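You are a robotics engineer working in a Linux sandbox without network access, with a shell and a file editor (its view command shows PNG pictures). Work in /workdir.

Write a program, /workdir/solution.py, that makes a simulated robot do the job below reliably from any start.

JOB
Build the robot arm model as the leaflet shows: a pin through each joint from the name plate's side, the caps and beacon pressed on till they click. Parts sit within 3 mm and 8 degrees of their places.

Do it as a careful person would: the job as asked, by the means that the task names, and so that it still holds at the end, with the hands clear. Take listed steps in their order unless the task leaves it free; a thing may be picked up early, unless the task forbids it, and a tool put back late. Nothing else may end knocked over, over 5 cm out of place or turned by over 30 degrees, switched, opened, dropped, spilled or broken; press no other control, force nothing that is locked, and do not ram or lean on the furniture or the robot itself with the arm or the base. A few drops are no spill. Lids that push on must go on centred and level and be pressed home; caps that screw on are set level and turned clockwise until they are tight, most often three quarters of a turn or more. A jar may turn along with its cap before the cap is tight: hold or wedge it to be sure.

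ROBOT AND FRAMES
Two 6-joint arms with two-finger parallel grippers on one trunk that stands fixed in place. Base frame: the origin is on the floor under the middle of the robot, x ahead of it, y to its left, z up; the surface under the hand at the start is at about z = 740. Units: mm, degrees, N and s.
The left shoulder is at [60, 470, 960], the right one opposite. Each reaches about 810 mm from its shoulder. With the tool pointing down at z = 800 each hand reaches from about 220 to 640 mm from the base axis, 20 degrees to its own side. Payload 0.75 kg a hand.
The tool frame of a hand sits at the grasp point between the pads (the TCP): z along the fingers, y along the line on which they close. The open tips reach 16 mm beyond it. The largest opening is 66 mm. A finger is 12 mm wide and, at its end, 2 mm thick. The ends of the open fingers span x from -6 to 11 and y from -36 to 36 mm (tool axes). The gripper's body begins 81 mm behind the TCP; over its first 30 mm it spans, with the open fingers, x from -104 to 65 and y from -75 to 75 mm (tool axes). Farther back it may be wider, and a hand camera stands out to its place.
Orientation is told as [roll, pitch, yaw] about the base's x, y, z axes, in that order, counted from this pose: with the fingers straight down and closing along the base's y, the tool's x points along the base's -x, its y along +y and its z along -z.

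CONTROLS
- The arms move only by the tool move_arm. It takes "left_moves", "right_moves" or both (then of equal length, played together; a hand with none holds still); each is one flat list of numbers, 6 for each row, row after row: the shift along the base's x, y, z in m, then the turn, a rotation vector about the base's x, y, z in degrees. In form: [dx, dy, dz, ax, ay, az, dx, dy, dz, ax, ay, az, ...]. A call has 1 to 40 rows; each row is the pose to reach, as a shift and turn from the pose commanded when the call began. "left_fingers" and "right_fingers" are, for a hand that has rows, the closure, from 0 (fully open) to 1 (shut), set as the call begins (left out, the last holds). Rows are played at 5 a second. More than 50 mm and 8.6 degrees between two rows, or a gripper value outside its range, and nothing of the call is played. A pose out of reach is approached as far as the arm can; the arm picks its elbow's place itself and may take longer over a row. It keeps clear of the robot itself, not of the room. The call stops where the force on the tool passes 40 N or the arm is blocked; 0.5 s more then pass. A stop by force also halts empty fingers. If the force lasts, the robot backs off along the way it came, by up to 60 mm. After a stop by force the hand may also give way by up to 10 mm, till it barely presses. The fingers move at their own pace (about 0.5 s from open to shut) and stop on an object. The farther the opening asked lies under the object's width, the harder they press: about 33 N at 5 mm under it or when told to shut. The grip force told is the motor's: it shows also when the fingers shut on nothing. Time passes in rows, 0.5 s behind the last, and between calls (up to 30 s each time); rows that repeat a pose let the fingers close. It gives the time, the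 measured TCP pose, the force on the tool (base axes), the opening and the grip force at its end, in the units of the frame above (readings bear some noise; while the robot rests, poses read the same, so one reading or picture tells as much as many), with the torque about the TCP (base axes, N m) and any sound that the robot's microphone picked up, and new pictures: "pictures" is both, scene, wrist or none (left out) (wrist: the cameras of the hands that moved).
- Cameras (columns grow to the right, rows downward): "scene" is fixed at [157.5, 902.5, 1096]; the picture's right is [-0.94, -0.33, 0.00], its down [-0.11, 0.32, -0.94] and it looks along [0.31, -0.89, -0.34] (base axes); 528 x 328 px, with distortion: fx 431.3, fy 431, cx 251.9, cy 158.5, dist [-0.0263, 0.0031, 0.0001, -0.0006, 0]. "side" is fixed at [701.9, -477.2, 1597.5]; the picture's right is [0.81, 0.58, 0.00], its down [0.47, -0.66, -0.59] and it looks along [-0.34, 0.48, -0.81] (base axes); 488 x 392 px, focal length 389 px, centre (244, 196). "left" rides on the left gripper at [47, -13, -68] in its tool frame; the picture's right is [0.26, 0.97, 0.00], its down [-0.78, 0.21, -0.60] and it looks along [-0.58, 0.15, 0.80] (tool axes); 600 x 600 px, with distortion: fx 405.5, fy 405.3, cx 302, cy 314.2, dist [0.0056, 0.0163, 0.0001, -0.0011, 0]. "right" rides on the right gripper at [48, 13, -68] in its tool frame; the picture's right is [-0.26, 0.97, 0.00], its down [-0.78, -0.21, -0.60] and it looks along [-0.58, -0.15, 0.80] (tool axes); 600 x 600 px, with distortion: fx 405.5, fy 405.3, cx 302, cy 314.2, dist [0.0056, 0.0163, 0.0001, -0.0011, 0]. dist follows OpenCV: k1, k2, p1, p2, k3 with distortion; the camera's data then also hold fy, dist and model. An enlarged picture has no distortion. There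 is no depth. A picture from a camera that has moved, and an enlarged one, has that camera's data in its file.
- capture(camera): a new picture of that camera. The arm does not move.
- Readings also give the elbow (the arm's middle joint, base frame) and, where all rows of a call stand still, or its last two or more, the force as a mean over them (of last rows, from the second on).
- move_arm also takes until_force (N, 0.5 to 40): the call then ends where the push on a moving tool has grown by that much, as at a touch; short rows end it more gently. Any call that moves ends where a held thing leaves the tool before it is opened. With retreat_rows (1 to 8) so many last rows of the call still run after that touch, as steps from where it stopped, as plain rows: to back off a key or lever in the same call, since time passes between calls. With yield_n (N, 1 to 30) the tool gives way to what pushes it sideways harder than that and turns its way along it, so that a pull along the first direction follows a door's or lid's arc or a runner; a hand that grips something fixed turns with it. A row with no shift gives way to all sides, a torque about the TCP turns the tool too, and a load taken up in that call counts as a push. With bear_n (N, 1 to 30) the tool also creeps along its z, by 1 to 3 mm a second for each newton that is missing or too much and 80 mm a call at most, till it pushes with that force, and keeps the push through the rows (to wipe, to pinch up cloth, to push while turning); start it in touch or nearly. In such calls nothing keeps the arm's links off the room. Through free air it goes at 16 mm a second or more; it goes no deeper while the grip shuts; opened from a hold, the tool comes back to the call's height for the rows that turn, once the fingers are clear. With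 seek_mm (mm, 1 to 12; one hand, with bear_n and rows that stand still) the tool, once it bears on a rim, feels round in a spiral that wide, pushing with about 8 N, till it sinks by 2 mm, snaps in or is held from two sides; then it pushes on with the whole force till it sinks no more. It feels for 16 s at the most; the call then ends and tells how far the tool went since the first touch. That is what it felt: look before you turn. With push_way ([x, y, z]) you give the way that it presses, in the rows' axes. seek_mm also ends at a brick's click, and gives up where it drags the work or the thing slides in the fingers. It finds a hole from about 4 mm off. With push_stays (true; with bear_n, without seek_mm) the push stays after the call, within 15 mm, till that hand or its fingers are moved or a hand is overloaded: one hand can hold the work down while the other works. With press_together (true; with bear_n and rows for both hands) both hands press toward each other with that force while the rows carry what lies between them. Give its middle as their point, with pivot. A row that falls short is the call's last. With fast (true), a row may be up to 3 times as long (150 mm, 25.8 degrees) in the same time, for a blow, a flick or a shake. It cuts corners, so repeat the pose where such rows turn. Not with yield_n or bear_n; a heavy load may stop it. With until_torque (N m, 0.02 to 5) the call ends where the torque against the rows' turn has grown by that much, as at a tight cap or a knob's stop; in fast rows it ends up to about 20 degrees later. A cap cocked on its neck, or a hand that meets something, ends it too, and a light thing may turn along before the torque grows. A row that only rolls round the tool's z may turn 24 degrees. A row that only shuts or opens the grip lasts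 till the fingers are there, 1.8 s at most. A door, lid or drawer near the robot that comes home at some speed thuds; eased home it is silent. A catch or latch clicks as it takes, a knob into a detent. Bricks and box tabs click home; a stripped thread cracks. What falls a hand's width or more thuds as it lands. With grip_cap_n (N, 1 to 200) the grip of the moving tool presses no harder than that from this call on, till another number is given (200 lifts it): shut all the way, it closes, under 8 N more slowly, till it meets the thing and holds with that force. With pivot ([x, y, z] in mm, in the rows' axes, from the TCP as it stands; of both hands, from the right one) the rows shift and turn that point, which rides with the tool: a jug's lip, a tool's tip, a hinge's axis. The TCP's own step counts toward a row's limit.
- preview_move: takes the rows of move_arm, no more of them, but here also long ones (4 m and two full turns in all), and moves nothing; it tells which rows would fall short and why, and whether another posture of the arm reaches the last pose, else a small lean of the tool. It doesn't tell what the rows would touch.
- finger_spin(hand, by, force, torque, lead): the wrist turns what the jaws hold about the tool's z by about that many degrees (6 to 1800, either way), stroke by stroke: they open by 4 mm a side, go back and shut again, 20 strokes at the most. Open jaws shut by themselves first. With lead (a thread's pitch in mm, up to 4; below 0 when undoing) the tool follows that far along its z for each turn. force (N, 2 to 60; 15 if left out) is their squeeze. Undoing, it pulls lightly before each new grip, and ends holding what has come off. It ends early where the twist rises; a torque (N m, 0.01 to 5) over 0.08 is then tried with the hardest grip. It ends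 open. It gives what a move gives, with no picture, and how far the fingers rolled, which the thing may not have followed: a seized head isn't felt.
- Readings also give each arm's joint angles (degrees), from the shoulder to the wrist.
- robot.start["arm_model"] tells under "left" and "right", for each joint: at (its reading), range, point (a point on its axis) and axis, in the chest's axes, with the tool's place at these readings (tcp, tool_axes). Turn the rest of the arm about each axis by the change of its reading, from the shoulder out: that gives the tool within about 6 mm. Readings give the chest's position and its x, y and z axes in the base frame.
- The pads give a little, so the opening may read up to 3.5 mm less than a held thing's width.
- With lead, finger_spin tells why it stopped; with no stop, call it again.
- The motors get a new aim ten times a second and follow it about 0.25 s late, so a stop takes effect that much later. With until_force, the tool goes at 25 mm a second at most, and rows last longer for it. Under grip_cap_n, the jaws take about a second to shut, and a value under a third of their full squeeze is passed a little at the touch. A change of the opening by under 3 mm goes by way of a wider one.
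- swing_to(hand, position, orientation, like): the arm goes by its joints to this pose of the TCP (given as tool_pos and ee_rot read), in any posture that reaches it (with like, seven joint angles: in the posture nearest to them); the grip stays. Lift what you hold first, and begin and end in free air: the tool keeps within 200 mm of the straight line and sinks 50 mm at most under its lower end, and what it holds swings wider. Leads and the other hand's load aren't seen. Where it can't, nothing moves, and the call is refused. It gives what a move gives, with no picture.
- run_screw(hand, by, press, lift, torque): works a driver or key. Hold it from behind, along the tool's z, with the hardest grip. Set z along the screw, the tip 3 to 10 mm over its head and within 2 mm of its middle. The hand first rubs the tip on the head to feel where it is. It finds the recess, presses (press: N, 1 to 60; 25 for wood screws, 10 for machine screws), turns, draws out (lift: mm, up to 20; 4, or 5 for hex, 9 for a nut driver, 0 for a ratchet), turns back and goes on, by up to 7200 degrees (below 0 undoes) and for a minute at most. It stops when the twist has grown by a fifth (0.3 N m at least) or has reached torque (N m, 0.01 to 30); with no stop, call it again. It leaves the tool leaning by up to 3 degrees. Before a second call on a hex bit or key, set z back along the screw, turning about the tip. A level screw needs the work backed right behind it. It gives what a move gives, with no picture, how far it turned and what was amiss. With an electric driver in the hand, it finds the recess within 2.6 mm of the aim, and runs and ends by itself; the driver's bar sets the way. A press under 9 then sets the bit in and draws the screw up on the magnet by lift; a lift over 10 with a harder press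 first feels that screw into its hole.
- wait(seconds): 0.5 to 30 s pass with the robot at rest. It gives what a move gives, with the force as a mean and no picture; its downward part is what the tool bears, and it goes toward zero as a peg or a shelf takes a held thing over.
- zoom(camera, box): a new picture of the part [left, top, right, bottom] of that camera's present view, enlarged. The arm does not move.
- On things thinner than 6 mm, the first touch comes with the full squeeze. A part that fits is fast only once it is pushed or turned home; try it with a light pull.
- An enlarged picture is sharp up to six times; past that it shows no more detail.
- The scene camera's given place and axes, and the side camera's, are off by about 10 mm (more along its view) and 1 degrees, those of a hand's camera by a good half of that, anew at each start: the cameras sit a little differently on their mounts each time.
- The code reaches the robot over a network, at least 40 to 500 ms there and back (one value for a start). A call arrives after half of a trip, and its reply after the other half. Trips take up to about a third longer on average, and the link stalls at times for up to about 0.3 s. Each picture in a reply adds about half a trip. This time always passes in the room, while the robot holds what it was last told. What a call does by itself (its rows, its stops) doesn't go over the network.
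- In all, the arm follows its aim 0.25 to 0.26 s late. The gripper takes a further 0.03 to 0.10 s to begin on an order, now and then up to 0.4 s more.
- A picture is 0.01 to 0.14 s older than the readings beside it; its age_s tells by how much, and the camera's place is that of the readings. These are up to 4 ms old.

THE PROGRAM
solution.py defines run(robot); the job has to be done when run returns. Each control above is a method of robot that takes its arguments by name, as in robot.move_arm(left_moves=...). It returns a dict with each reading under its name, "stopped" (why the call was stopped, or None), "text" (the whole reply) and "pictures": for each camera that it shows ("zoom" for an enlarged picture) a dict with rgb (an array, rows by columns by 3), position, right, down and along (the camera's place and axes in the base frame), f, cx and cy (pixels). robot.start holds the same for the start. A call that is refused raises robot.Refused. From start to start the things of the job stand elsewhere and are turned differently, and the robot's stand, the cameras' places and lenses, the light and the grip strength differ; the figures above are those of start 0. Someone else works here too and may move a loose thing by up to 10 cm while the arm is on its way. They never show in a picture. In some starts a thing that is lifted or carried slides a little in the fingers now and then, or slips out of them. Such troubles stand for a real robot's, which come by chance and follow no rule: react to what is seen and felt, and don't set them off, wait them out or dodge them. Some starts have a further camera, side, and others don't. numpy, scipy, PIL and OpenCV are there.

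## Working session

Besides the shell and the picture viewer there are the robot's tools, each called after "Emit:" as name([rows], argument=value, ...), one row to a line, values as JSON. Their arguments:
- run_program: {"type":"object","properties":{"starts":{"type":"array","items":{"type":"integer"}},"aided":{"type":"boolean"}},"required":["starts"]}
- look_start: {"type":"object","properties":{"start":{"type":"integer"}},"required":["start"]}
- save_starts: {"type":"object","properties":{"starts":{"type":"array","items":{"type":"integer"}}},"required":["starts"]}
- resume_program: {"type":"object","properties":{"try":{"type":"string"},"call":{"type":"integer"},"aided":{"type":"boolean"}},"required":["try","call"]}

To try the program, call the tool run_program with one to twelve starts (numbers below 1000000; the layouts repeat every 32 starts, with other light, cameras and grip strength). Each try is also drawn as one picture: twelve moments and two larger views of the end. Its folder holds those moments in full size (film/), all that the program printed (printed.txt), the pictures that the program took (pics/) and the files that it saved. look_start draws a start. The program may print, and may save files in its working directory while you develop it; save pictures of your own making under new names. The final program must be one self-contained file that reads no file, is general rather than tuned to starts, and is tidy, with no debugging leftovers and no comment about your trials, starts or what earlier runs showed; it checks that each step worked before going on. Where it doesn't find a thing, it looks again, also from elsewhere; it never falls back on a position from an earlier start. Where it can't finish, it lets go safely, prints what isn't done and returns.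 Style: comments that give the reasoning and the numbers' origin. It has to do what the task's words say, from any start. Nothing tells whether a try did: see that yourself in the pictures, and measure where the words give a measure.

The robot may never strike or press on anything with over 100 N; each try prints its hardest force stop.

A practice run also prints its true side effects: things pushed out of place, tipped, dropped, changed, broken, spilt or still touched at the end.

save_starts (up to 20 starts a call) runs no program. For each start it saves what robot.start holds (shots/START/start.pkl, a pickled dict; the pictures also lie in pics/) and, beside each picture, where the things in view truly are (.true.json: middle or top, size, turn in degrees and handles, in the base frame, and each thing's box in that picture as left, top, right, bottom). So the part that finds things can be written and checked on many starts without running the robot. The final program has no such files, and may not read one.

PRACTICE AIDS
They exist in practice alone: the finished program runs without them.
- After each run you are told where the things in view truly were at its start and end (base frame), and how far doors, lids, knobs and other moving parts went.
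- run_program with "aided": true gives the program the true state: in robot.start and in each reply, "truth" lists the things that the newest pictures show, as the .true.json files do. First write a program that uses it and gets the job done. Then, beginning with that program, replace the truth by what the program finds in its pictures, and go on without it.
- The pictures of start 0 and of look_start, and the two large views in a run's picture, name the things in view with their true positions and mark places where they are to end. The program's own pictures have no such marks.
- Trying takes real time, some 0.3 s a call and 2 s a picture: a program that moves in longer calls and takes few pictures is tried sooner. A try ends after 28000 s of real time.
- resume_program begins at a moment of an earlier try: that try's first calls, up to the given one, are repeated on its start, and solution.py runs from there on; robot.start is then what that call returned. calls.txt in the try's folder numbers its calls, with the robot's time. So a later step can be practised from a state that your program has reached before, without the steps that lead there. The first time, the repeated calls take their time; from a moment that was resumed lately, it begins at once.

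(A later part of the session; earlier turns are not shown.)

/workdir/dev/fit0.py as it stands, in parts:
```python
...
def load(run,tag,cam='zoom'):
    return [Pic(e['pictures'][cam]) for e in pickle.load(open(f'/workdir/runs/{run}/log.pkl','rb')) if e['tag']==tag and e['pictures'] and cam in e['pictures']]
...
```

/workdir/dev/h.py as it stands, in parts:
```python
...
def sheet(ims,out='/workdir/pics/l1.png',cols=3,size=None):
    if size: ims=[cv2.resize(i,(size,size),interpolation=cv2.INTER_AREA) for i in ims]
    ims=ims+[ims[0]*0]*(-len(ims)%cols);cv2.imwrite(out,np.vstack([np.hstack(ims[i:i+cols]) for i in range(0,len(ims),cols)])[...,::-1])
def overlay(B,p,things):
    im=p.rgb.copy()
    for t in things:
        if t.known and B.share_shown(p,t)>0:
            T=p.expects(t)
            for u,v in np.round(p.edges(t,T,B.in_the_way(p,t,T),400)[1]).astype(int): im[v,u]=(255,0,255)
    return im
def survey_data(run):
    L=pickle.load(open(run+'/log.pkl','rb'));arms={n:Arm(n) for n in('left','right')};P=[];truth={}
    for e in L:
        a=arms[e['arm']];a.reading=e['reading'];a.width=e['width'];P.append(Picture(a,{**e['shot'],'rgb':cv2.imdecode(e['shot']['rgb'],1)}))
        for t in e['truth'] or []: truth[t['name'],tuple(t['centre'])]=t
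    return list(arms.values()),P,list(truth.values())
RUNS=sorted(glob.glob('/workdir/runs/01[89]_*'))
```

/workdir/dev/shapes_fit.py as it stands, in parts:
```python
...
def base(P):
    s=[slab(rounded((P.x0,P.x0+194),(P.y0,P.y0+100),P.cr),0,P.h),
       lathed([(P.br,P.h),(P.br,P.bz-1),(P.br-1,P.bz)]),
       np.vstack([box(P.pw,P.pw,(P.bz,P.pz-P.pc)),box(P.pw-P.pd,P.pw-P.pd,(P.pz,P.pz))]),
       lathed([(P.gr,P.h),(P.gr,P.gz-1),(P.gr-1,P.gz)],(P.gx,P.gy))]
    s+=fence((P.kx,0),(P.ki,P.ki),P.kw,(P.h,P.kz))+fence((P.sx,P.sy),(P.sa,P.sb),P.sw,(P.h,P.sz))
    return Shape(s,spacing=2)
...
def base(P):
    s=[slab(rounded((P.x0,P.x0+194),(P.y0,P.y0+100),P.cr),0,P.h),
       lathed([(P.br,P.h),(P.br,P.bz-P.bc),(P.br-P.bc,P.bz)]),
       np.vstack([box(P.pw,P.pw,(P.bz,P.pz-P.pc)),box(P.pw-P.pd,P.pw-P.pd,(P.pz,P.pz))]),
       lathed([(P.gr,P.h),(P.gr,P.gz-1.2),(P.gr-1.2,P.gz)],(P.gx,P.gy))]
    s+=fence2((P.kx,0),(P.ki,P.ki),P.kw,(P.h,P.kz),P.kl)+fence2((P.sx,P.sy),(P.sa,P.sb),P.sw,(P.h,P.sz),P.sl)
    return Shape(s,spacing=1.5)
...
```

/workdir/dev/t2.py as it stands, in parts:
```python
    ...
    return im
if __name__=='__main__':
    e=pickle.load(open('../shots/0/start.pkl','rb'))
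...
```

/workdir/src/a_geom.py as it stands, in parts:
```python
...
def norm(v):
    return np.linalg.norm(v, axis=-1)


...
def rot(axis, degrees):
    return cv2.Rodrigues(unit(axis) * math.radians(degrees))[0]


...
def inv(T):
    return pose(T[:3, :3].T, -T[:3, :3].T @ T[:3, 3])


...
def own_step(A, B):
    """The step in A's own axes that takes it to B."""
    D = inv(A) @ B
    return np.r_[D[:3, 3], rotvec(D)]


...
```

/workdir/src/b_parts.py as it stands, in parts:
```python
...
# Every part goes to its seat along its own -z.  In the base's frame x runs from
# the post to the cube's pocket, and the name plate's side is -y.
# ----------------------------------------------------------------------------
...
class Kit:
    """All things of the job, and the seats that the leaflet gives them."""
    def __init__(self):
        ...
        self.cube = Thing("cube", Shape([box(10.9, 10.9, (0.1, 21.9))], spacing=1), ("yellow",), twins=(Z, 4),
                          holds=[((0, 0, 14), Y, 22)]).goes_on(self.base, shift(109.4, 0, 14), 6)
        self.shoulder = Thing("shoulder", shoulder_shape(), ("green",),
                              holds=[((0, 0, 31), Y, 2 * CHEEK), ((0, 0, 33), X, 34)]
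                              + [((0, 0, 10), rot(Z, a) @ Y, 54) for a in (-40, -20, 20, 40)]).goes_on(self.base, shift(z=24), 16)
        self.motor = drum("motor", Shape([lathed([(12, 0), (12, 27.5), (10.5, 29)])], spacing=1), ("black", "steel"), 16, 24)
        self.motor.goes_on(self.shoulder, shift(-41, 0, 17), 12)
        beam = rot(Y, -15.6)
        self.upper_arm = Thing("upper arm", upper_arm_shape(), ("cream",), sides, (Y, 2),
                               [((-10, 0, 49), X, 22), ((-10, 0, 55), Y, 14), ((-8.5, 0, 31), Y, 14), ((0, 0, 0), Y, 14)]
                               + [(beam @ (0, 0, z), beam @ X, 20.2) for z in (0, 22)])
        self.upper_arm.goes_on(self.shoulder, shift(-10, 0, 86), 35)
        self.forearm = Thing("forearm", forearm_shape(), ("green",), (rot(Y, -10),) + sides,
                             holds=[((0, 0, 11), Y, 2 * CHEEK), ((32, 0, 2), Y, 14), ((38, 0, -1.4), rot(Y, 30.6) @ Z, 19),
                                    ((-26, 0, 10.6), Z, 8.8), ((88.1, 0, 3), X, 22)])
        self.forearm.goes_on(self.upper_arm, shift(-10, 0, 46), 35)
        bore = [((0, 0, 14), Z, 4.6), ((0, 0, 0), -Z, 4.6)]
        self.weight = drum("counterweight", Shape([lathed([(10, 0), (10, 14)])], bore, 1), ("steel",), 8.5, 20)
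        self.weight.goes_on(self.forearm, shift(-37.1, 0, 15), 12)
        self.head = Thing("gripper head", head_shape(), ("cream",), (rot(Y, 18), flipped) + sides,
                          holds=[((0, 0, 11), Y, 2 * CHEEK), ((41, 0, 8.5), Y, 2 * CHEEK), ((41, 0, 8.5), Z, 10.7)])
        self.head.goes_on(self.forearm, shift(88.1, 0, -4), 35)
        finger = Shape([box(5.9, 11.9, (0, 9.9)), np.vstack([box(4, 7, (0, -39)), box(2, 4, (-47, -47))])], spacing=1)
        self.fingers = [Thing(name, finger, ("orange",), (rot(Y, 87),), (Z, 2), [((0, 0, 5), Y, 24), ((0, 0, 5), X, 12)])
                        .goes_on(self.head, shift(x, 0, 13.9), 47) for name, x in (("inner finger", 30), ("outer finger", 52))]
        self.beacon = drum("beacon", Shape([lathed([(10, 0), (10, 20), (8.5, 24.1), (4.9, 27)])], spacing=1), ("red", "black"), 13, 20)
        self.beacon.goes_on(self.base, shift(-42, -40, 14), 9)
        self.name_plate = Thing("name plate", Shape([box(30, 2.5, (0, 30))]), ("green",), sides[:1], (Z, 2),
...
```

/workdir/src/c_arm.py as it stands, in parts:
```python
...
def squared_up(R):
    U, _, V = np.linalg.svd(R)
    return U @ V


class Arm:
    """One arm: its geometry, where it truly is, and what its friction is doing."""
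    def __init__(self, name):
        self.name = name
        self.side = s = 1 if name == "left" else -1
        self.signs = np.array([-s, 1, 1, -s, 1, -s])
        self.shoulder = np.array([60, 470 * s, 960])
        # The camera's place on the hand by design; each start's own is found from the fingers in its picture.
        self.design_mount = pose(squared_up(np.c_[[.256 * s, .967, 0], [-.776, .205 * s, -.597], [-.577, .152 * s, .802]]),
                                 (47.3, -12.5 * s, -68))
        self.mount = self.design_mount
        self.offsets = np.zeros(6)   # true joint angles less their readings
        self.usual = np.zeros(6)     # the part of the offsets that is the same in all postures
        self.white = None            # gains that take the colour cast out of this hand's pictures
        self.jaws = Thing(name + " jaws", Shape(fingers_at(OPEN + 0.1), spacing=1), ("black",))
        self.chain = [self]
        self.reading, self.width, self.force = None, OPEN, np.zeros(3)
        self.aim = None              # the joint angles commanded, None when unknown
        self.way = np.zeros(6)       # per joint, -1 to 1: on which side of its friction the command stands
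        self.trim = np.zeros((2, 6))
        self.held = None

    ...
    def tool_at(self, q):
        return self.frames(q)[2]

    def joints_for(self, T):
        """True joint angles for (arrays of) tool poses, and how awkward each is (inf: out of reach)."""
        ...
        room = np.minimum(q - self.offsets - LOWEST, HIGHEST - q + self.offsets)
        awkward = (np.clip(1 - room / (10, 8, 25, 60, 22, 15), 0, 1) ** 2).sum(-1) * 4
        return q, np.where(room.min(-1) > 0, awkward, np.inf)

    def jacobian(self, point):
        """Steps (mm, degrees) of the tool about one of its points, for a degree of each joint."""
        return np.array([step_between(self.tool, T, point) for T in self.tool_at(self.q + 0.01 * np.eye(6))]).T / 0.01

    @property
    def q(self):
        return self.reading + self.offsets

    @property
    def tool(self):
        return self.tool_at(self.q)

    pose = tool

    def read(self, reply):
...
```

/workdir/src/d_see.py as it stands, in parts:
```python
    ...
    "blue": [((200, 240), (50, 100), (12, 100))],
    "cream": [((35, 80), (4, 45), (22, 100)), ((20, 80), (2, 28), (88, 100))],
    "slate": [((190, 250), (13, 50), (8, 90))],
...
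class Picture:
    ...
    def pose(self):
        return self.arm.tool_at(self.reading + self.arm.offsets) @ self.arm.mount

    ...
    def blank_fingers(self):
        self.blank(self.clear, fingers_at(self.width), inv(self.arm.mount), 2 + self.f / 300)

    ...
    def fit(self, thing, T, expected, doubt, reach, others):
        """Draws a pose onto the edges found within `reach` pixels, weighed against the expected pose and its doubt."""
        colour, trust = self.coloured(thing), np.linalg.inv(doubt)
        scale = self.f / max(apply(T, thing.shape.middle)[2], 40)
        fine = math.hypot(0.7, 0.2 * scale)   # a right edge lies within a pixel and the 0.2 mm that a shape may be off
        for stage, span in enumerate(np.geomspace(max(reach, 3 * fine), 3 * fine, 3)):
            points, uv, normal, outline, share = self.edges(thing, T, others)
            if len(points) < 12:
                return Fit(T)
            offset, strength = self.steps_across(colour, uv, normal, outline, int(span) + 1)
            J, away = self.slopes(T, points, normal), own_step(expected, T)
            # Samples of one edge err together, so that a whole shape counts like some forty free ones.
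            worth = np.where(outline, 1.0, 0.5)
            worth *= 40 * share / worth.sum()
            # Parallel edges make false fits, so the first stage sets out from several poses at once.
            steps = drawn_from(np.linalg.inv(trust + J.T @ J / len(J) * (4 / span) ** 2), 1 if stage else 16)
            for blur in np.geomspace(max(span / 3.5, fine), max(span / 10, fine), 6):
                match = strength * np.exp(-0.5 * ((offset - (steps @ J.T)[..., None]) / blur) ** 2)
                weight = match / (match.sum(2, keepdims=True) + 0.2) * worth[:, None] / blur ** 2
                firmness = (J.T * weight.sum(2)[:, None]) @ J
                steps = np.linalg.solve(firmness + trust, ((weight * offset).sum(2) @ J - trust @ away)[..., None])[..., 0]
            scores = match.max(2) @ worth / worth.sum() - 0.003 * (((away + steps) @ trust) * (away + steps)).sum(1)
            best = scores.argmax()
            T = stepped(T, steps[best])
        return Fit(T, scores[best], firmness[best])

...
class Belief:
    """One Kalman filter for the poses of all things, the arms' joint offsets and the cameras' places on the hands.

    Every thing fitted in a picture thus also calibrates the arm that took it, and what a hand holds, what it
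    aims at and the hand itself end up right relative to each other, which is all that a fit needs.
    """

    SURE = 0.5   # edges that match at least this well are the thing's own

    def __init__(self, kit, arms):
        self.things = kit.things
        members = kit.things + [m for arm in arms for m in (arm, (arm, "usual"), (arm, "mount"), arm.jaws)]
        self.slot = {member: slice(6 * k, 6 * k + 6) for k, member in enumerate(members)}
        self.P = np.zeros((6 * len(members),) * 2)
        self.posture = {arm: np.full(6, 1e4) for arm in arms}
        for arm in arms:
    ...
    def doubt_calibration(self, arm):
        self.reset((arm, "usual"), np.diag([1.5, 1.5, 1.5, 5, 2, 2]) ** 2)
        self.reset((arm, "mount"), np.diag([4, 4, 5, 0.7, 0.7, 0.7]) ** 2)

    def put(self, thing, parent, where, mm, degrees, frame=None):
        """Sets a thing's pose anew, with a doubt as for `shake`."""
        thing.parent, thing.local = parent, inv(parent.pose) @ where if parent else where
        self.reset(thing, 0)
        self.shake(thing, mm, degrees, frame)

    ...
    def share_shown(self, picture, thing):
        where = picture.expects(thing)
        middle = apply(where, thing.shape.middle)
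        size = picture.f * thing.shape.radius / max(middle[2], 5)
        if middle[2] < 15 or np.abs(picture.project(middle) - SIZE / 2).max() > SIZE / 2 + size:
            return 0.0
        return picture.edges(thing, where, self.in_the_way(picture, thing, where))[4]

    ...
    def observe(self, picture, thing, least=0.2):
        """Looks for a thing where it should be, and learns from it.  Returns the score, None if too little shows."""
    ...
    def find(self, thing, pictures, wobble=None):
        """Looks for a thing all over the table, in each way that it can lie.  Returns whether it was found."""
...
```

View /workdir/pics/l1.png

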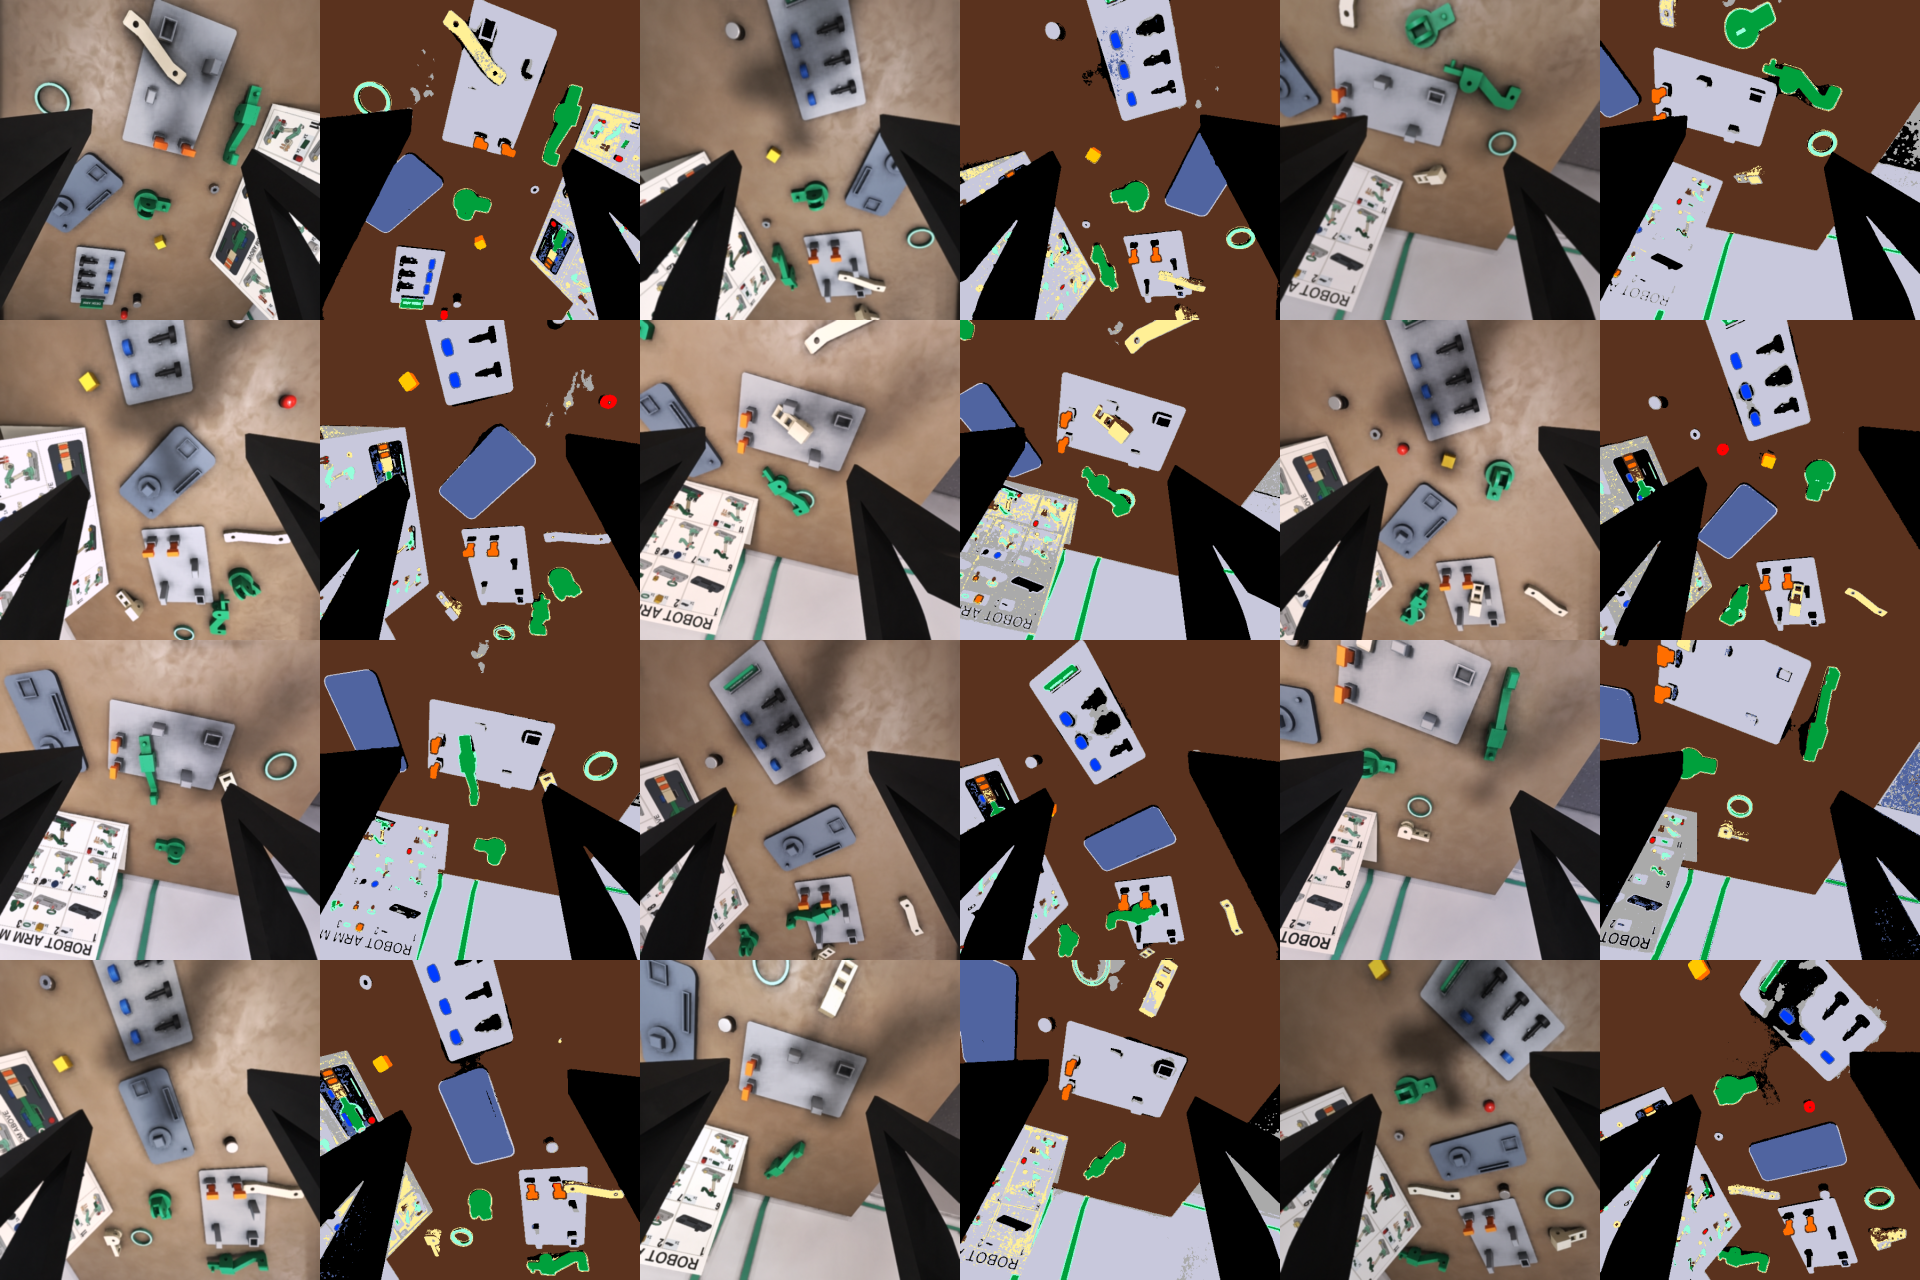

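```bash
cd /workdir && python - <<'E'
s=open('src/c_arm.py').read()
s=s.replace('''    @property
    def q(self):''','''    def own_steps(self, q):
        """Steps of the tool in its own axes, for a degree of each joint."""
        T, *others = self.tool_at(q + 0.01 * np.eye(7, 6, -1))
        return np.array([own_step(T, other) for other in others]).T / 0.01

    @property
    def q(self):''')
open('src/c_arm.py','w').write(s)
s=open('src/d_see.py').read()
s=s.replace('''"cream": [((35, 80), (4, 45), (22, 100)), ((20, 80), (2, 28), (88, 100))],''','''"cream": [((34, 80), (4, 45), (22, 100)), ((0, 360), (0, 26), (90, 100))],''')
open('src/d_see.py','w').write(s)
E
cat > dev/v2.py <<'E'
from h import *
NM={'base':'model base','ring':'pale green base ring','cube':'yellow cube','shoulder':'green shoulder','motor':'model motor','upper arm':'cream upper arm','forearm':'green forearm','counterweight':'steel counterweight','gripper head':'cream gripper head','beacon':'beacon','name plate':'name plate','pin':'joint pin','cap':'pin cap','finger':'orange finger'}
def err(t,tr):
    n=NM.get(t.name) or NM.get(t.name.split()[-1]);c=[x for x in tr if n and n in x['name']]
    if not c or not t.known: return None
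    x=min(c,key=lambda x:norm(t.middle-x['centre']));return t.middle-x['centre']
def go(r,show):
    arms,P,tr=survey_data(r);kit=Kit();B=Belief(kit,arms);t0=time.time();print(r)
    for a in arms:
        p=[p for p in P if p.arm is a][0];print('jaws',B.observe(p,a.jaws),own_step(a.design_mount,a.mount),end=' ')
    for p in P: p.blank_fingers()
    print(B.find(kit.base,P[:1],(15,5)),B.score)
    for k in range(2):
        if k:
            for a in arms: B.doubt_calibration(a);B.posture[a]=np.full(6,1e4);B.observe([p for p in P if p.arm is a][0],a.jaws)
            B.put(kit.base,None,kit.base.pose,(50,50,.1),(.05,.05,20))
        print(np.array([B.observe(p,kit.base,.4) or 0 for p in P]))
    out=[]
    for t in [kit.leaflet,kit.finger_tray,kit.pin_tray,*kit.cradles,kit.shoulder,kit.forearm,kit.upper_arm,kit.head,kit.ring,kit.cube,kit.beacon,kit.motor,kit.weight]:
        if t in kit.cradles: tray,T=kit.cradles[t];B.put(t,tray,tray.pose@T,1,2);B.score=0
        else: B.find(t,P)
        sc=[B.observe(p,t,.4) for p in P] if t.known else [0];sc=[s for s in sc if s is not None] or [0]
        out.append((t,B.score,np.median(sc),min(sc)))
    print('base',err(kit.base,tr),[a.usual for a in arms],'time',round(time.time()-t0))
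    print('; '.join(f"{t.name[:9]} {a*100:.0f}/{b*100:.0f}/{c*100:.0f}"+(f" e{norm(err(t,tr)):.1f}" if err(t,tr) is not None else '') for t,a,b,c in out))
    if show: sheet([overlay(B,P[i],kit.things) for i in show])
    return B,P,kit
if __name__=='__main__':
  for i in sys.argv[1].split(','): go(RUNS[int(i)],[int(v) for v in sys.argv[2:]])
E
cd dev && python v2.py 1 0 3 6 8 11 14
```

```text
/workdir/runs/019_start12
jaws 0.8156719302240322 [ 0.23 -3.32 -3.5   0.46  0.39 -0.17] jaws 0.8274985242328174 [-0.44 -6.61  8.64 -0.11 -0.27  0.22] True 0.502409331908701
[0.49 0.49 0.51 0.   0.   0.49 0.   0.   0.58 0.58 0.56 0.   0.   0.57 0.61 0.  ]
[0.5  0.48 0.51 0.   0.   0.5  0.   0.   0.59 0.6  0.56 0.   0.   0.57 0.61 0.  ]
base [ 6.33 -1.64  0.01] [array([ 0.14, -0.12,  0.08, -0.24, -1.62, -0.03]), array([ 0.83,  0.08, -0.3 , -2.79, -1.04, -1.2 ])] time 12
leaflet 50/0/0; finger tr 54/50/40; pin tray 70/68/52; name plat 0/67/63 e7.0; shoulder  0/54/47 e7.2; shoulder  0/72/56 e7.7; elbow pin 0/56/46 e6.7; elbow cap 0/72/52 e51.0; wrist pin 0/58/50 e7.4; wrist cap 0/67/61 e98.8; inner fin 0/59/54 e6.3; outer fin 0/63/54 e6.3; shoulder 56/65/51 e6.5; forearm 65/65/59 e6.2; upper arm 60/59/55 e5.5; gripper h 60/62/42 e6.2; ring 64/60/41 e8.7; cube 75/66/51 e7.7; beacon 79/74/68; motor 55/59/49 e5.5; counterwe 55/53/41 e10.3
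```

View /workdir/pics/l1.png

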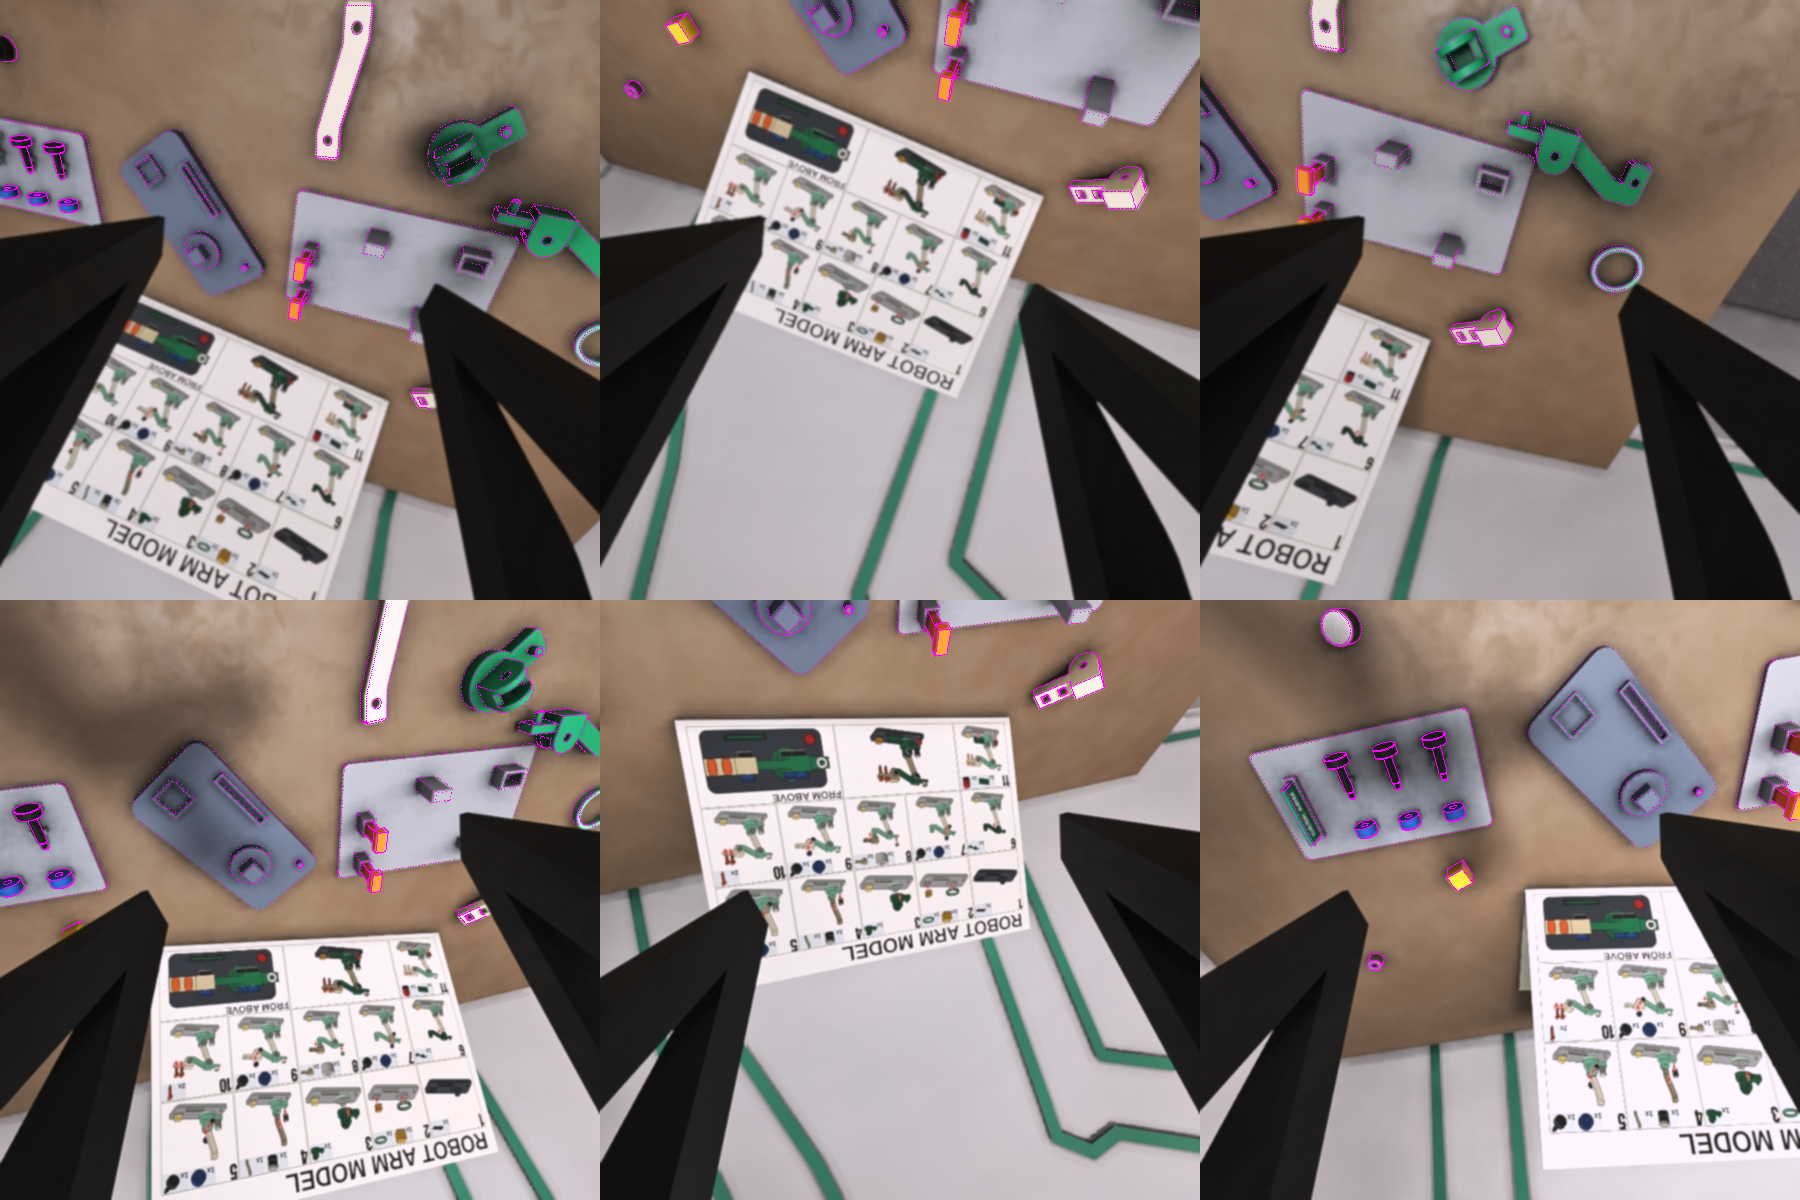

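```bash
cd /workdir && python - <<'E'
s=open('src/d_see.py').read()
s=s.replace("worth = np.where(outline, 1.0, 0.5)","worth = np.where(outline, 1.0, 0.3)")
s=s.replace("SURE = 0.5 ","SURE = 0.45 ")
s=s.replace("fine = math.hypot(0.7, 0.2 * scale)","fine = math.hypot(0.9, 0.2 * scale)")
open('src/d_see.py','w').write(s)
E
cd dev; export OMP_NUM_THREADS=1 OPENBLAS_NUM_THREADS=1; (python v2.py 0,1,2,3 > /tmp/a.txt & python v2.py 4,5,6 > /tmp/b.txt; wait); cat /tmp/a.txt /tmp/b.txt | cut -c1-700
```

```text
/workdir/runs/018_start1
jaws 0.9206750550279824 [-4.09 -3.12  5.82  0.37 -0.07 -0.04] jaws 0.8817435037129383 [-3.07 -3.78 -2.77 -0.01 -0.04  0.05] True 0.6637831618466085
[0.64 0.72 0.64 0.   0.   0.   0.61 0.   0.67 0.65 0.6  0.52 0.   0.   0.   0.52 0.   0.61]
[0.64 0.74 0.59 0.   0.   0.   0.6  0.   0.66 0.65 0.59 0.49 0.   0.   0.   0.54 0.   0.59]
/workdir/runs/019_start28
jaws 0.9039913204119417 [-0.58 -3.82  3.42  0.15  0.3  -0.18] jaws 0.8773407389190152 [-1.6  -4.4   7.65 -0.08 -0.19 -0.09] True 0.6862665013059192
[0.68 0.59 0.61 0.   0.   0.6  0.   0.   0.59 0.6  0.56 0.   0.   0.55 0.62 0.  ]
[0.69 0.6  0.62 0.   0.   0.61 0.   0.   0.58 0.56 0.57 0.   0.   0.56 0.61 0.  ]
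base [-0.38 -0.42 -0.04] [array([ 1.04,  3.22, -3.08, -1.66,  1.22,  0.67]), array([ 0.21, -0.28,  0.34, -0.79,  0.33,  1.31])] time 11
leaflet 46/43/43; finger tr 61/41/8; pin tray 74/72/32; name plat 0/62/31 e3.5; shoulder  0/58/37 e2.6; shoulder  0/78/10 e2.9; elbow pin 0/60/46 e2.8; elbow cap 0/78/48 e50.6; wrist pin 0/62/54 e3.9; wrist cap 0/77/47 e98.7; inner fin 0/54/13 e3.2; outer fin 0/57/17 e2.2; shoulder 45/0/0; forearm 53/31/11 e7.1; upper arm 45/0/0; gripper h 45/0/0; ring 82/71/2 e4.1; cube 80/63/59 e2.7; beacon 62/9/1; motor 65/56/32 e5.9; counterwe 51/42/30 e179.6
/workdir/runs/019_start3
jaws 0.8814444323160632 [-0.53  3.07 -3.41 -0.02  0.18 -0.12] jaws 0.8585411091192214 [-3.27  3.26  3.67  0.08 -0.78  0.24] True 0.6639671830522995
[0.67 0.58 0.57 0.   0.   0.57 0.5  0.   0.58 0.62 0.58 0.   0.   0.55 0.49 0.  ]
[0.67 0.59 0.58 0.   0.   0.57 0.52 0.   0.61 0.62 0.59 0.   0.   0.54 0.51 0.  ]
base [ 4.46 -5.13 -0.02] [array([ 0.73,  1.59, -2.86, -0.67,  1.94, -4.13]), array([ 0.03,  0.02, -0.18, -0.85, -0.12,  7.18])] time 9
leaflet 50/13/2; finger tr 49/24/6; pin tray 60/52/37; name plat 0/76/54 e6.4; shoulder  0/53/32 e5.9; shoulder  0/69/59 e6.4; elbow pin 0/59/44 e5.6; elbow cap 0/72/58 e54.2; wrist pin 0/58/51 e5.6; wrist cap 0/79/72 e102.2; inner fin 0/59/12 e6.3; outer fin 0/62/7 e5.5; shoulder 70/69/16 e6.5; forearm 71/66/12 e6.4; upper arm 73/64/43 e7.5; gripper h 75/71/50 e5.8; ring 68/61/46 e6.3; cube 80/68/52 e6.7; beacon 87/80/63; motor 45/0/0; counterwe 60/57/51 e6.9
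/workdir/runs/019_start5
jaws 0.8946557131959942 [-6.23  1.95  7.96 -0.21 -0.11 -0.05] jaws 0.8831890783674147 [-1.16  4.42  1.01 -0.08 -0.24  0.22] True 0.6415559192650531
[0.63 0.57 0.57 0.   0.   0.58 0.56 0.   0.58 0.55 0.55 0.   0.   0.57 0.53 0.  ]
[0.63 0.57 0.6  0.   0.   0.58 0.57 0.   0.61 0.56 0.54 0.   0.   0.58 0.53 0.  ]
base [-3.47 -1.85 -0.02] [array([ 0.02, -0.28, -0.14,  0.06,  2.04,  1.57]), array([ 0.16, -0.32,  0.32, -1.15,  1.73,  4.5 ])] time 10
leaflet 64/69/69; finger tr 62/56/33; pin tray 77/70/61; name plat 0/79/67 e5.6; shoulder  0/68/62 e4.5; shoulder  0/80/65 e5.4; elbow pin 0/66/48 e4.6; elbow cap 0/81/71 e53.0; wrist pin 0/63/57 e5.2; wrist cap 0/81/71 e101.0; inner fin 0/65/62 e3.8; outer fin 0/66/62 e3.9; shoulder 72/72/65 e4.5; forearm 68/69/56 e3.6; upper arm 58/56/47 e4.8; gripper h 65/65/50 e3.0; ring 87/77/74 e2.5; cube 62/66/60 e5.3; beacon 72/84/70; motor 45/0/0; counterwe 67/59/53 e4.5Traceback (most recent call last):
  File "/workdir/dev/v2.py", line 29, in <module>
    for i in sys.argv[1].split(','): go(RUNS[int(i)],[int(v) for v in sys.argv[2:]])
                                     ~~^^^^^^^^^^^^^^^^^^^^^^^^^^^^^^^^^^^^^^^^^^^^^
  File "/workdir/dev/v2.py", line 20, in go
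    if t in kit.cradles: tray,T=kit.cradles[t];B.put(t,tray,tray.pose@T,1,2);B.score=0
                                                            ~~~~~~~~~^~
ValueError: matmul: Input operand 0 does not have enough dimensions (has 0, gufunc core with signature (n?,k),(k,m?)->(n?,m?) requires 1)
```

```bash
cd /workdir/dev && python - <<'E'
from h import *
for r in RUNS[3:6]:
    L=pickle.load(open(r+'/log.pkl','rb'));arms={n:Arm(n) for n in('left','right')}
    print(np.array([own_step(arms[e['arm']].tool_at(e['reading'])@arms[e['arm']].design_mount,pose(squared_up(np.c_[e['shot']['right'],e['shot']['down'],e['shot']['along']]),e['shot']['position'])) for e in L]).T)
print({k:v for k,v in L[0]['shot'].items() if k!='rgb'})
E
cat ../runs/019_start3/pics/000_left.json; head -14 ../runs/019_start3/calls.txt
```

```text
[[-0.09 -0.17  0.07 -0.05 -0.1   0.12 -0.23 -0.21 -0.6  -0.39 -0.59 -0.43 -1.05 -0.97 -0.77 -0.29]
 [-0.04 -0.08 -0.55 -0.21 -0.53 -0.14 -0.32 -0.19  0.82  0.93 -0.    0.44  0.83 -0.98  0.89  0.69]
 [ 0.22  0.12  0.19  0.47  0.4  -0.17  0.39  0.68 -0.18  0.2  -1.03  0.5   0.37 -0.99 -0.07  0.04]
 [-0.05 -0.06  0.05 -0.08 -0.06 -0.01 -0.07 -0.03 -0.06 -0.07 -0.07 -0.18 -0.01 -0.03 -0.06 -0.04]
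 [ 0.08  0.01  0.06  0.05  0.03  0.06  0.05  0.04 -0.01  0.02 -0.05  0.01  0.14 -0.05 -0.02 -0.01]
 [-0.02 -0.05 -0.    0.01 -0.03 -0.01 -0.06 -0.04  0.01  0.03 -0.02  0.25  0.1   0.02  0.03  0.05]]
[[-0.09  0.08  0.5   0.14  0.09  0.26  0.17  0.05  0.18  0.28 -1.21 -0.01 -0.25 -1.07 -0.18  0.03]
 [-0.24 -0.33 -0.44 -0.3  -0.15 -0.52 -0.07 -0.24  0.91  0.48  0.07  0.64  0.69  0.1   0.69  0.79]
 [ 0.07  0.08 -0.1   0.15  0.2   0.06 -0.05  0.42 -0.02  0.19 -0.5   0.82  0.53 -0.23  0.2   0.07]
 [-0.05 -0.11 -0.01 -0.09  0.02 -0.04 -0.08  0.01 -0.02 -0.01  0.23 -0.04  0.02 -0.03 -0.03  0.01]
 [ 0.08  0.05  0.14  0.12  0.05  0.12  0.07  0.08  0.1   0.11  0.17  0.03  0.05 -0.04  0.04  0.02]
 [-0.1  -0.09 -0.1  -0.06 -0.07 -0.15 -0.09 -0.12 -0.04 -0.02 -0.01  0.   -0.05 -0.07 -0.04 -0.04]]
[[ 0.15  0.33 -0.21  0.21  0.34 -0.49  0.16  0.35  1.29  0.93  0.67  1.74  1.33  0.31  1.39  0.96]
 [-0.4  -0.57 -0.55 -0.77 -0.46 -0.72 -0.63 -0.53 -0.43 -0.81  0.6  -0.37  0.11  0.98 -0.37 -0.45]
 [ 0.41 -0.26 -0.18 -0.2  -0.09 -0.02 -0.4   0.09 -0.31 -0.26  0.64 -0.01 -0.53 -0.01 -0.86 -0.41]
 [-0.01  0.04 -0.03 -0.    0.05 -0.03  0.05  0.08  0.   -0.03  0.06  0.03  0.03  0.07  0.01  0.04]
 [ 0.01  0.07  0.04  0.07  0.03 -0.01  0.03  0.04  0.   -0.05 -0.01 -0.03 -0.03  0.02 -0.09 -0.08]
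 [-0.1  -0.12 -0.12 -0.14 -0.07 -0.16 -0.12 -0.06 -0.01 -0.04  0.04  0.01 -0.06  0.02 -0.02 -0.03]]
{'position': array([ 279.4,  128. , 1171.7]), 'right': array([-0.07,  0.96, -0.26]), 'down': array([0.8 , 0.21, 0.56]), 'along': array([ 0.59, -0.17, -0.79]), 'f': 408.4, 'cx': 301.2, 'cy': 313.8, 'age_s': 0.043}
{"position": [299.2, 62.2, 1096.5], "right": [-0.2554, 0.9667, 0.0119], "down": [0.78, 0.1988, 0.5934], "along": [0.5713, 0.1609, -0.8048], "f": 405.5, "cx": 302.0, "cy": 314.2, "fy": 405.3, "dist": [0.0056, 0.0163, 0.0001, -0.0011, 0], "model": "radial", "age_s": 0.033}1 0.8 s swing_to
2 1.6 s swing_to
3 4.3 s move_arm
4 6.7 s move_arm
5 9.2 s move_arm
6 9.3 s zoom
7 11.3 s move_arm
8 11.4 s zoom
9 14.6 s move_arm
10 14.7 s zoom
11 17.5 s move_arm
12 17.6 s zoom
13 19.6 s move_arm
14 19.6 s zoom
```

```bash
cd /workdir/dev && cat > v3.py <<'E'
from v2 import *
import d_see
def visit(self,arm,reading):
    keep=math.exp(-norm(reading-self.posture[arm])/40);self.posture[arm]=reading;now,usual=self.slot[arm],self.slot[arm,"usual"]
    arm.offsets=keep*arm.offsets+(1-keep)*arm.usual
    self.P[now]=keep*self.P[now]+(1-keep)*self.P[usual];self.P[:,now]=keep*self.P[:,now]+(1-keep)*self.P[:,usual];self.P[now,now]+=(1-keep**2)*.6**2*np.eye(6)
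Belief.visit=visit
out={}
for r in RUNS:
    arms,P,tr=survey_data(r);kit=Kit();B=Belief(kit,arms)
    for p,e in zip(P,pickle.load(open(r+'/log.pkl','rb'))):
        a=p.arm;T=pose(squared_up(np.c_[e['shot']['right'],e['shot']['down'],e['shot']['along']]),e['shot']['position'])@inv(a.design_mount);p.reading=a.joints_for(T)[0]
    for a in arms: B.observe([p for p in P if p.arm is a][0],a.jaws);a.m0=a.mount
    for p in P: p.blank_fingers()
    ts=[]
    for t in (kit.base,kit.shoulder,kit.ring,kit.cube,kit.motor,kit.weight,kit.name_plate,kit.fingers[0]):
        x=[x for x in tr if NM[t.name if t.name in NM else 'finger'] in x['name']][0];R=rot(Z,x['yaw']);B.put(t,None,pose(R,np.array(x['centre'])-R@t.shape.middle),(.3,.3,.3),(.05,.05,.3));ts.append(t)
    for k in range(3):
      rows=[]
      for p in P:
        o=sorted(ts,key=lambda t:-B.share_shown(p,t)*t.shape.radius);sc=[B.observe(p,t,.3) or 0 for t in o]
        rows.append((p.arm.name,p.reading,p.pose,sum(s>.45 for s in sc),B.P[B.slot[p.arm],B.slot[p.arm]].copy(),p.arm.offsets.copy(),p.arm.mount))
      if k==0:
        for t in (kit.finger_tray,kit.pin_tray,kit.forearm,kit.upper_arm,kit.head):
            if B.find(t,P): ts.append(t)
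    out[r]=rows;print(r,[x[3] for x in rows],[own_step(a.m0,a.mount) for a in arms])
    if r in RUNS[3:6]: print(np.array([x[5] for x in rows]).T)
pickle.dump(out,open('/tmp/cal2.pkl','wb'))
print(np.array([np.sqrt(np.diag(x[4])) for x in rows]).T);print(np.array([x[1] for x in rows]).T.round())
E
python v3.py
```

```text
/workdir/runs/018_start1 [np.int64(9), np.int64(7), np.int64(7), np.int64(2), np.int64(4), np.int64(1), np.int64(12), np.int64(5), np.int64(8), np.int64(8), np.int64(9), np.int64(10), 0, np.int64(4), np.int64(2), np.int64(12), np.int64(3), np.int64(7)] [array([ 0.42,  0.75, -0.36,  0.45, -0.24,  0.07]), array([-0.57,  0.3 , -0.13,  0.15,  0.33,  0.01])]
/workdir/runs/019_start12 [np.int64(8), np.int64(7), np.int64(8), np.int64(6), np.int64(2), np.int64(11), np.int64(8), np.int64(5), np.int64(9), np.int64(5), np.int64(8), np.int64(1), np.int64(2), np.int64(10), np.int64(7), np.int64(6)] [array([-0.51, -0.22,  0.09, -0.12,  0.29, -0.01]), array([ 0.23, -0.59,  0.2 , -0.41, -0.14,  0.01])]
/workdir/runs/019_start17 [np.int64(8), np.int64(10), np.int64(9), np.int64(7), np.int64(3), np.int64(12), np.int64(7), np.int64(5), np.int64(8), np.int64(9), np.int64(9), np.int64(5), np.int64(2), np.int64(12), np.int64(7), np.int64(5)] [array([ 1.35,  0.15,  0.09,  0.03, -0.79, -0.05]), array([-0.3 ,  0.26, -0.02,  0.16,  0.16, -0.02])]
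/workdir/runs/019_start27 [np.int64(7), np.int64(7), np.int64(6), np.int64(7), np.int64(5), np.int64(11), np.int64(7), np.int64(5), np.int64(7), np.int64(7), np.int64(7), np.int64(5), np.int64(5), np.int64(9), np.int64(6), np.int64(4)] [array([ 0.51,  0.19, -0.11,  0.08, -0.28,  0.03]), array([ 0.09,  0.64, -0.21,  0.39, -0.08, -0.07])]
[[ 0.48  0.22  0.48  0.16  0.6   0.36  0.49  0.71 -0.45 -0.47 -0.34 -0.41 -0.52 -0.29 -0.47 -0.42]
 [-0.4  -0.68 -0.4  -0.53 -0.47 -0.4  -0.54 -0.55 -0.05 -0.27 -0.08 -0.22  0.08  0.04 -0.06  0.38]
 [ 0.12  0.55  0.1   0.28  0.21  0.22  0.23  0.19 -0.35 -0.06  0.   -0.09 -0.25 -0.37 -0.19 -0.39]
 [-1.5  -1.21 -1.39 -1.2  -1.4  -1.29 -1.38 -1.35  0.66  0.79  0.76  0.72  0.7   0.72  0.55  0.37]
 [-0.48 -0.65 -0.46 -0.45 -0.53 -0.55 -0.43 -0.38  0.64  0.53  0.25  0.37  0.29  0.46  0.46  0.39]
 [ 2.79  2.69  2.74  2.82  3.2   3.01  2.98  3.2  -0.34 -0.51 -0.26 -0.36 -0.61 -0.28 -0.47 -0.44]]
/workdir/runs/019_start28 [np.int64(9), np.int64(8), np.int64(7), np.int64(5), np.int64(3), np.int64(11), np.int64(8), np.int64(4), np.int64(8), np.int64(7), np.int64(8), np.int64(5), np.int64(4), np.int64(11), np.int64(5), np.int64(4)] [array([-0.03,  0.05, -0.07,  0.01,  0.03,  0.02]), array([ 0.01, -0.08,  0.04, -0.07, -0.01,  0.01])]
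[[ 0.42  0.19  0.37  0.25  0.26  0.19  0.43  0.42  0.25  0.02  0.13  0.19  0.25  0.16  0.12  0.26]
 [-0.23 -0.33 -0.2  -0.29 -0.24 -0.21 -0.19 -0.26 -0.01 -0.1   0.14  0.05  0.07  0.01  0.05 -0.09]
 [-0.38 -0.26 -0.27 -0.33 -0.28 -0.31 -0.34 -0.47 -0.09 -0.21 -0.49 -0.29 -0.35 -0.26 -0.3  -0.12]
 [-0.85 -0.77 -0.84 -0.81 -0.62 -0.67 -0.75 -0.5  -0.76 -0.61 -0.47 -0.67 -0.71 -0.46 -0.63 -0.64]
 [ 0.41  0.37  0.25  0.3   0.29  0.22  0.33  0.55  0.36  0.79  0.53  0.64  0.54  0.51  0.56  0.45]
 [-0.35 -0.48 -0.43 -0.35 -0.56 -0.4  -0.28 -0.25  1.48  1.28  1.45  1.3   1.45  1.27  1.28  1.51]]
/workdir/runs/019_start3 [np.int64(10), np.int64(8), np.int64(8), np.int64(7), np.int64(3), np.int64(13), np.int64(7), np.int64(5), np.int64(11), np.int64(7), np.int64(10), np.int64(5), np.int64(3), np.int64(13), np.int64(6), np.int64(3)] [array([ 0.18,  0.66, -0.22,  0.37, -0.09,  0.02]), array([ 0.65, -0.05, -0.03, -0.02, -0.39,  0.02])]
[[ 0.25  0.29  0.19  0.32  0.28  0.26  0.29  0.49  0.4   0.39  0.32  0.31  0.13  0.43  0.06  0.14]
 [ 0.43  0.14  0.47  0.36  0.55  0.44  0.42  0.52 -0.23 -0.39 -0.3  -0.29 -0.26 -0.23 -0.34 -0.51]
 [-1.45 -1.   -1.56 -1.36 -1.37 -1.41 -1.27 -1.33 -0.07  0.15  0.17 -0.15 -0.02 -0.    0.09 -0.02]
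 [ 0.13  0.04 -0.09  0.    0.17 -0.06  0.25  0.31 -0.61 -0.63 -0.62 -0.53 -0.46 -0.56 -0.42 -0.56]
 [ 1.59  1.54  1.53  1.46  1.26  1.32  1.41  1.44 -0.21 -0.3  -0.2   0.02 -0.04  0.   -0.23 -0.02]
 [-5.38 -5.21 -5.51 -5.08 -5.06 -4.99 -5.19 -4.94  7.4   7.39  7.31  7.33  7.24  7.56  7.08  7.08]]
/workdir/runs/019_start5 [np.int64(9), np.int64(8), np.int64(8), np.int64(5), np.int64(3), np.int64(12), np.int64(7), np.int64(4), np.int64(8), np.int64(9), np.int64(9), np.int64(6), np.int64(3), np.int64(11), np.int64(5), np.int64(3)] [array([ 0.46,  0.78, -0.42,  0.42, -0.27,  0.09]), array([-0.55,  0.65, -0.15,  0.38,  0.31,  0.03])]
[[0.19 0.13 0.1  0.29 0.32 0.1  0.2  0.37 0.21 0.14 0.14 0.23 0.32 0.13 0.3  0.38]
 [0.21 0.15 0.22 0.27 0.31 0.19 0.27 0.28 0.26 0.15 0.22 0.25 0.3  0.19 0.28 0.33]
 [0.38 0.29 0.42 0.47 0.49 0.34 0.41 0.45 0.43 0.27 0.4  0.49 0.5  0.34 0.45 0.45]
 [0.21 0.23 0.17 0.34 0.31 0.15 0.17 0.21 0.21 0.23 0.2  0.28 0.31 0.16 0.22 0.2 ]
 [0.33 0.3  0.31 0.35 0.38 0.26 0.31 0.37 0.34 0.29 0.29 0.38 0.37 0.25 0.34 0.35]
 [0.29 0.31 0.25 0.42 0.42 0.24 0.3  0.43 0.31 0.31 0.27 0.36 0.39 0.26 0.39 0.44]]
[[-48. -58. -36. -54. -23. -40. -35. -19.  48.  57.  36.  54.  23.  40.  35.  20.]
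 [  9.   6.  28.   5.  17.  19.   6. -11.   9.   6.  28.   5.  18.  19.   6. -11.]
 [ 71.  92.  52.  76.  64.  61.  75.  97.  70.  92.  52.  76.  62.  61.  75.  96.]
 [-11.  -2. -16.  13.   6.  13.  -4.  -5.  11.   2.  15. -13.  -6. -13.   4.   5.]
 [ 89.  59.  95.  70.  92. 106.  97.  99.  89.  59.  95.  70.  93. 105.  97. 100.]
 [-38. -72.  42. -45. -14.  53. -33. -21.  38.  71. -42.  45.  13. -53.  33.  21.]]
```

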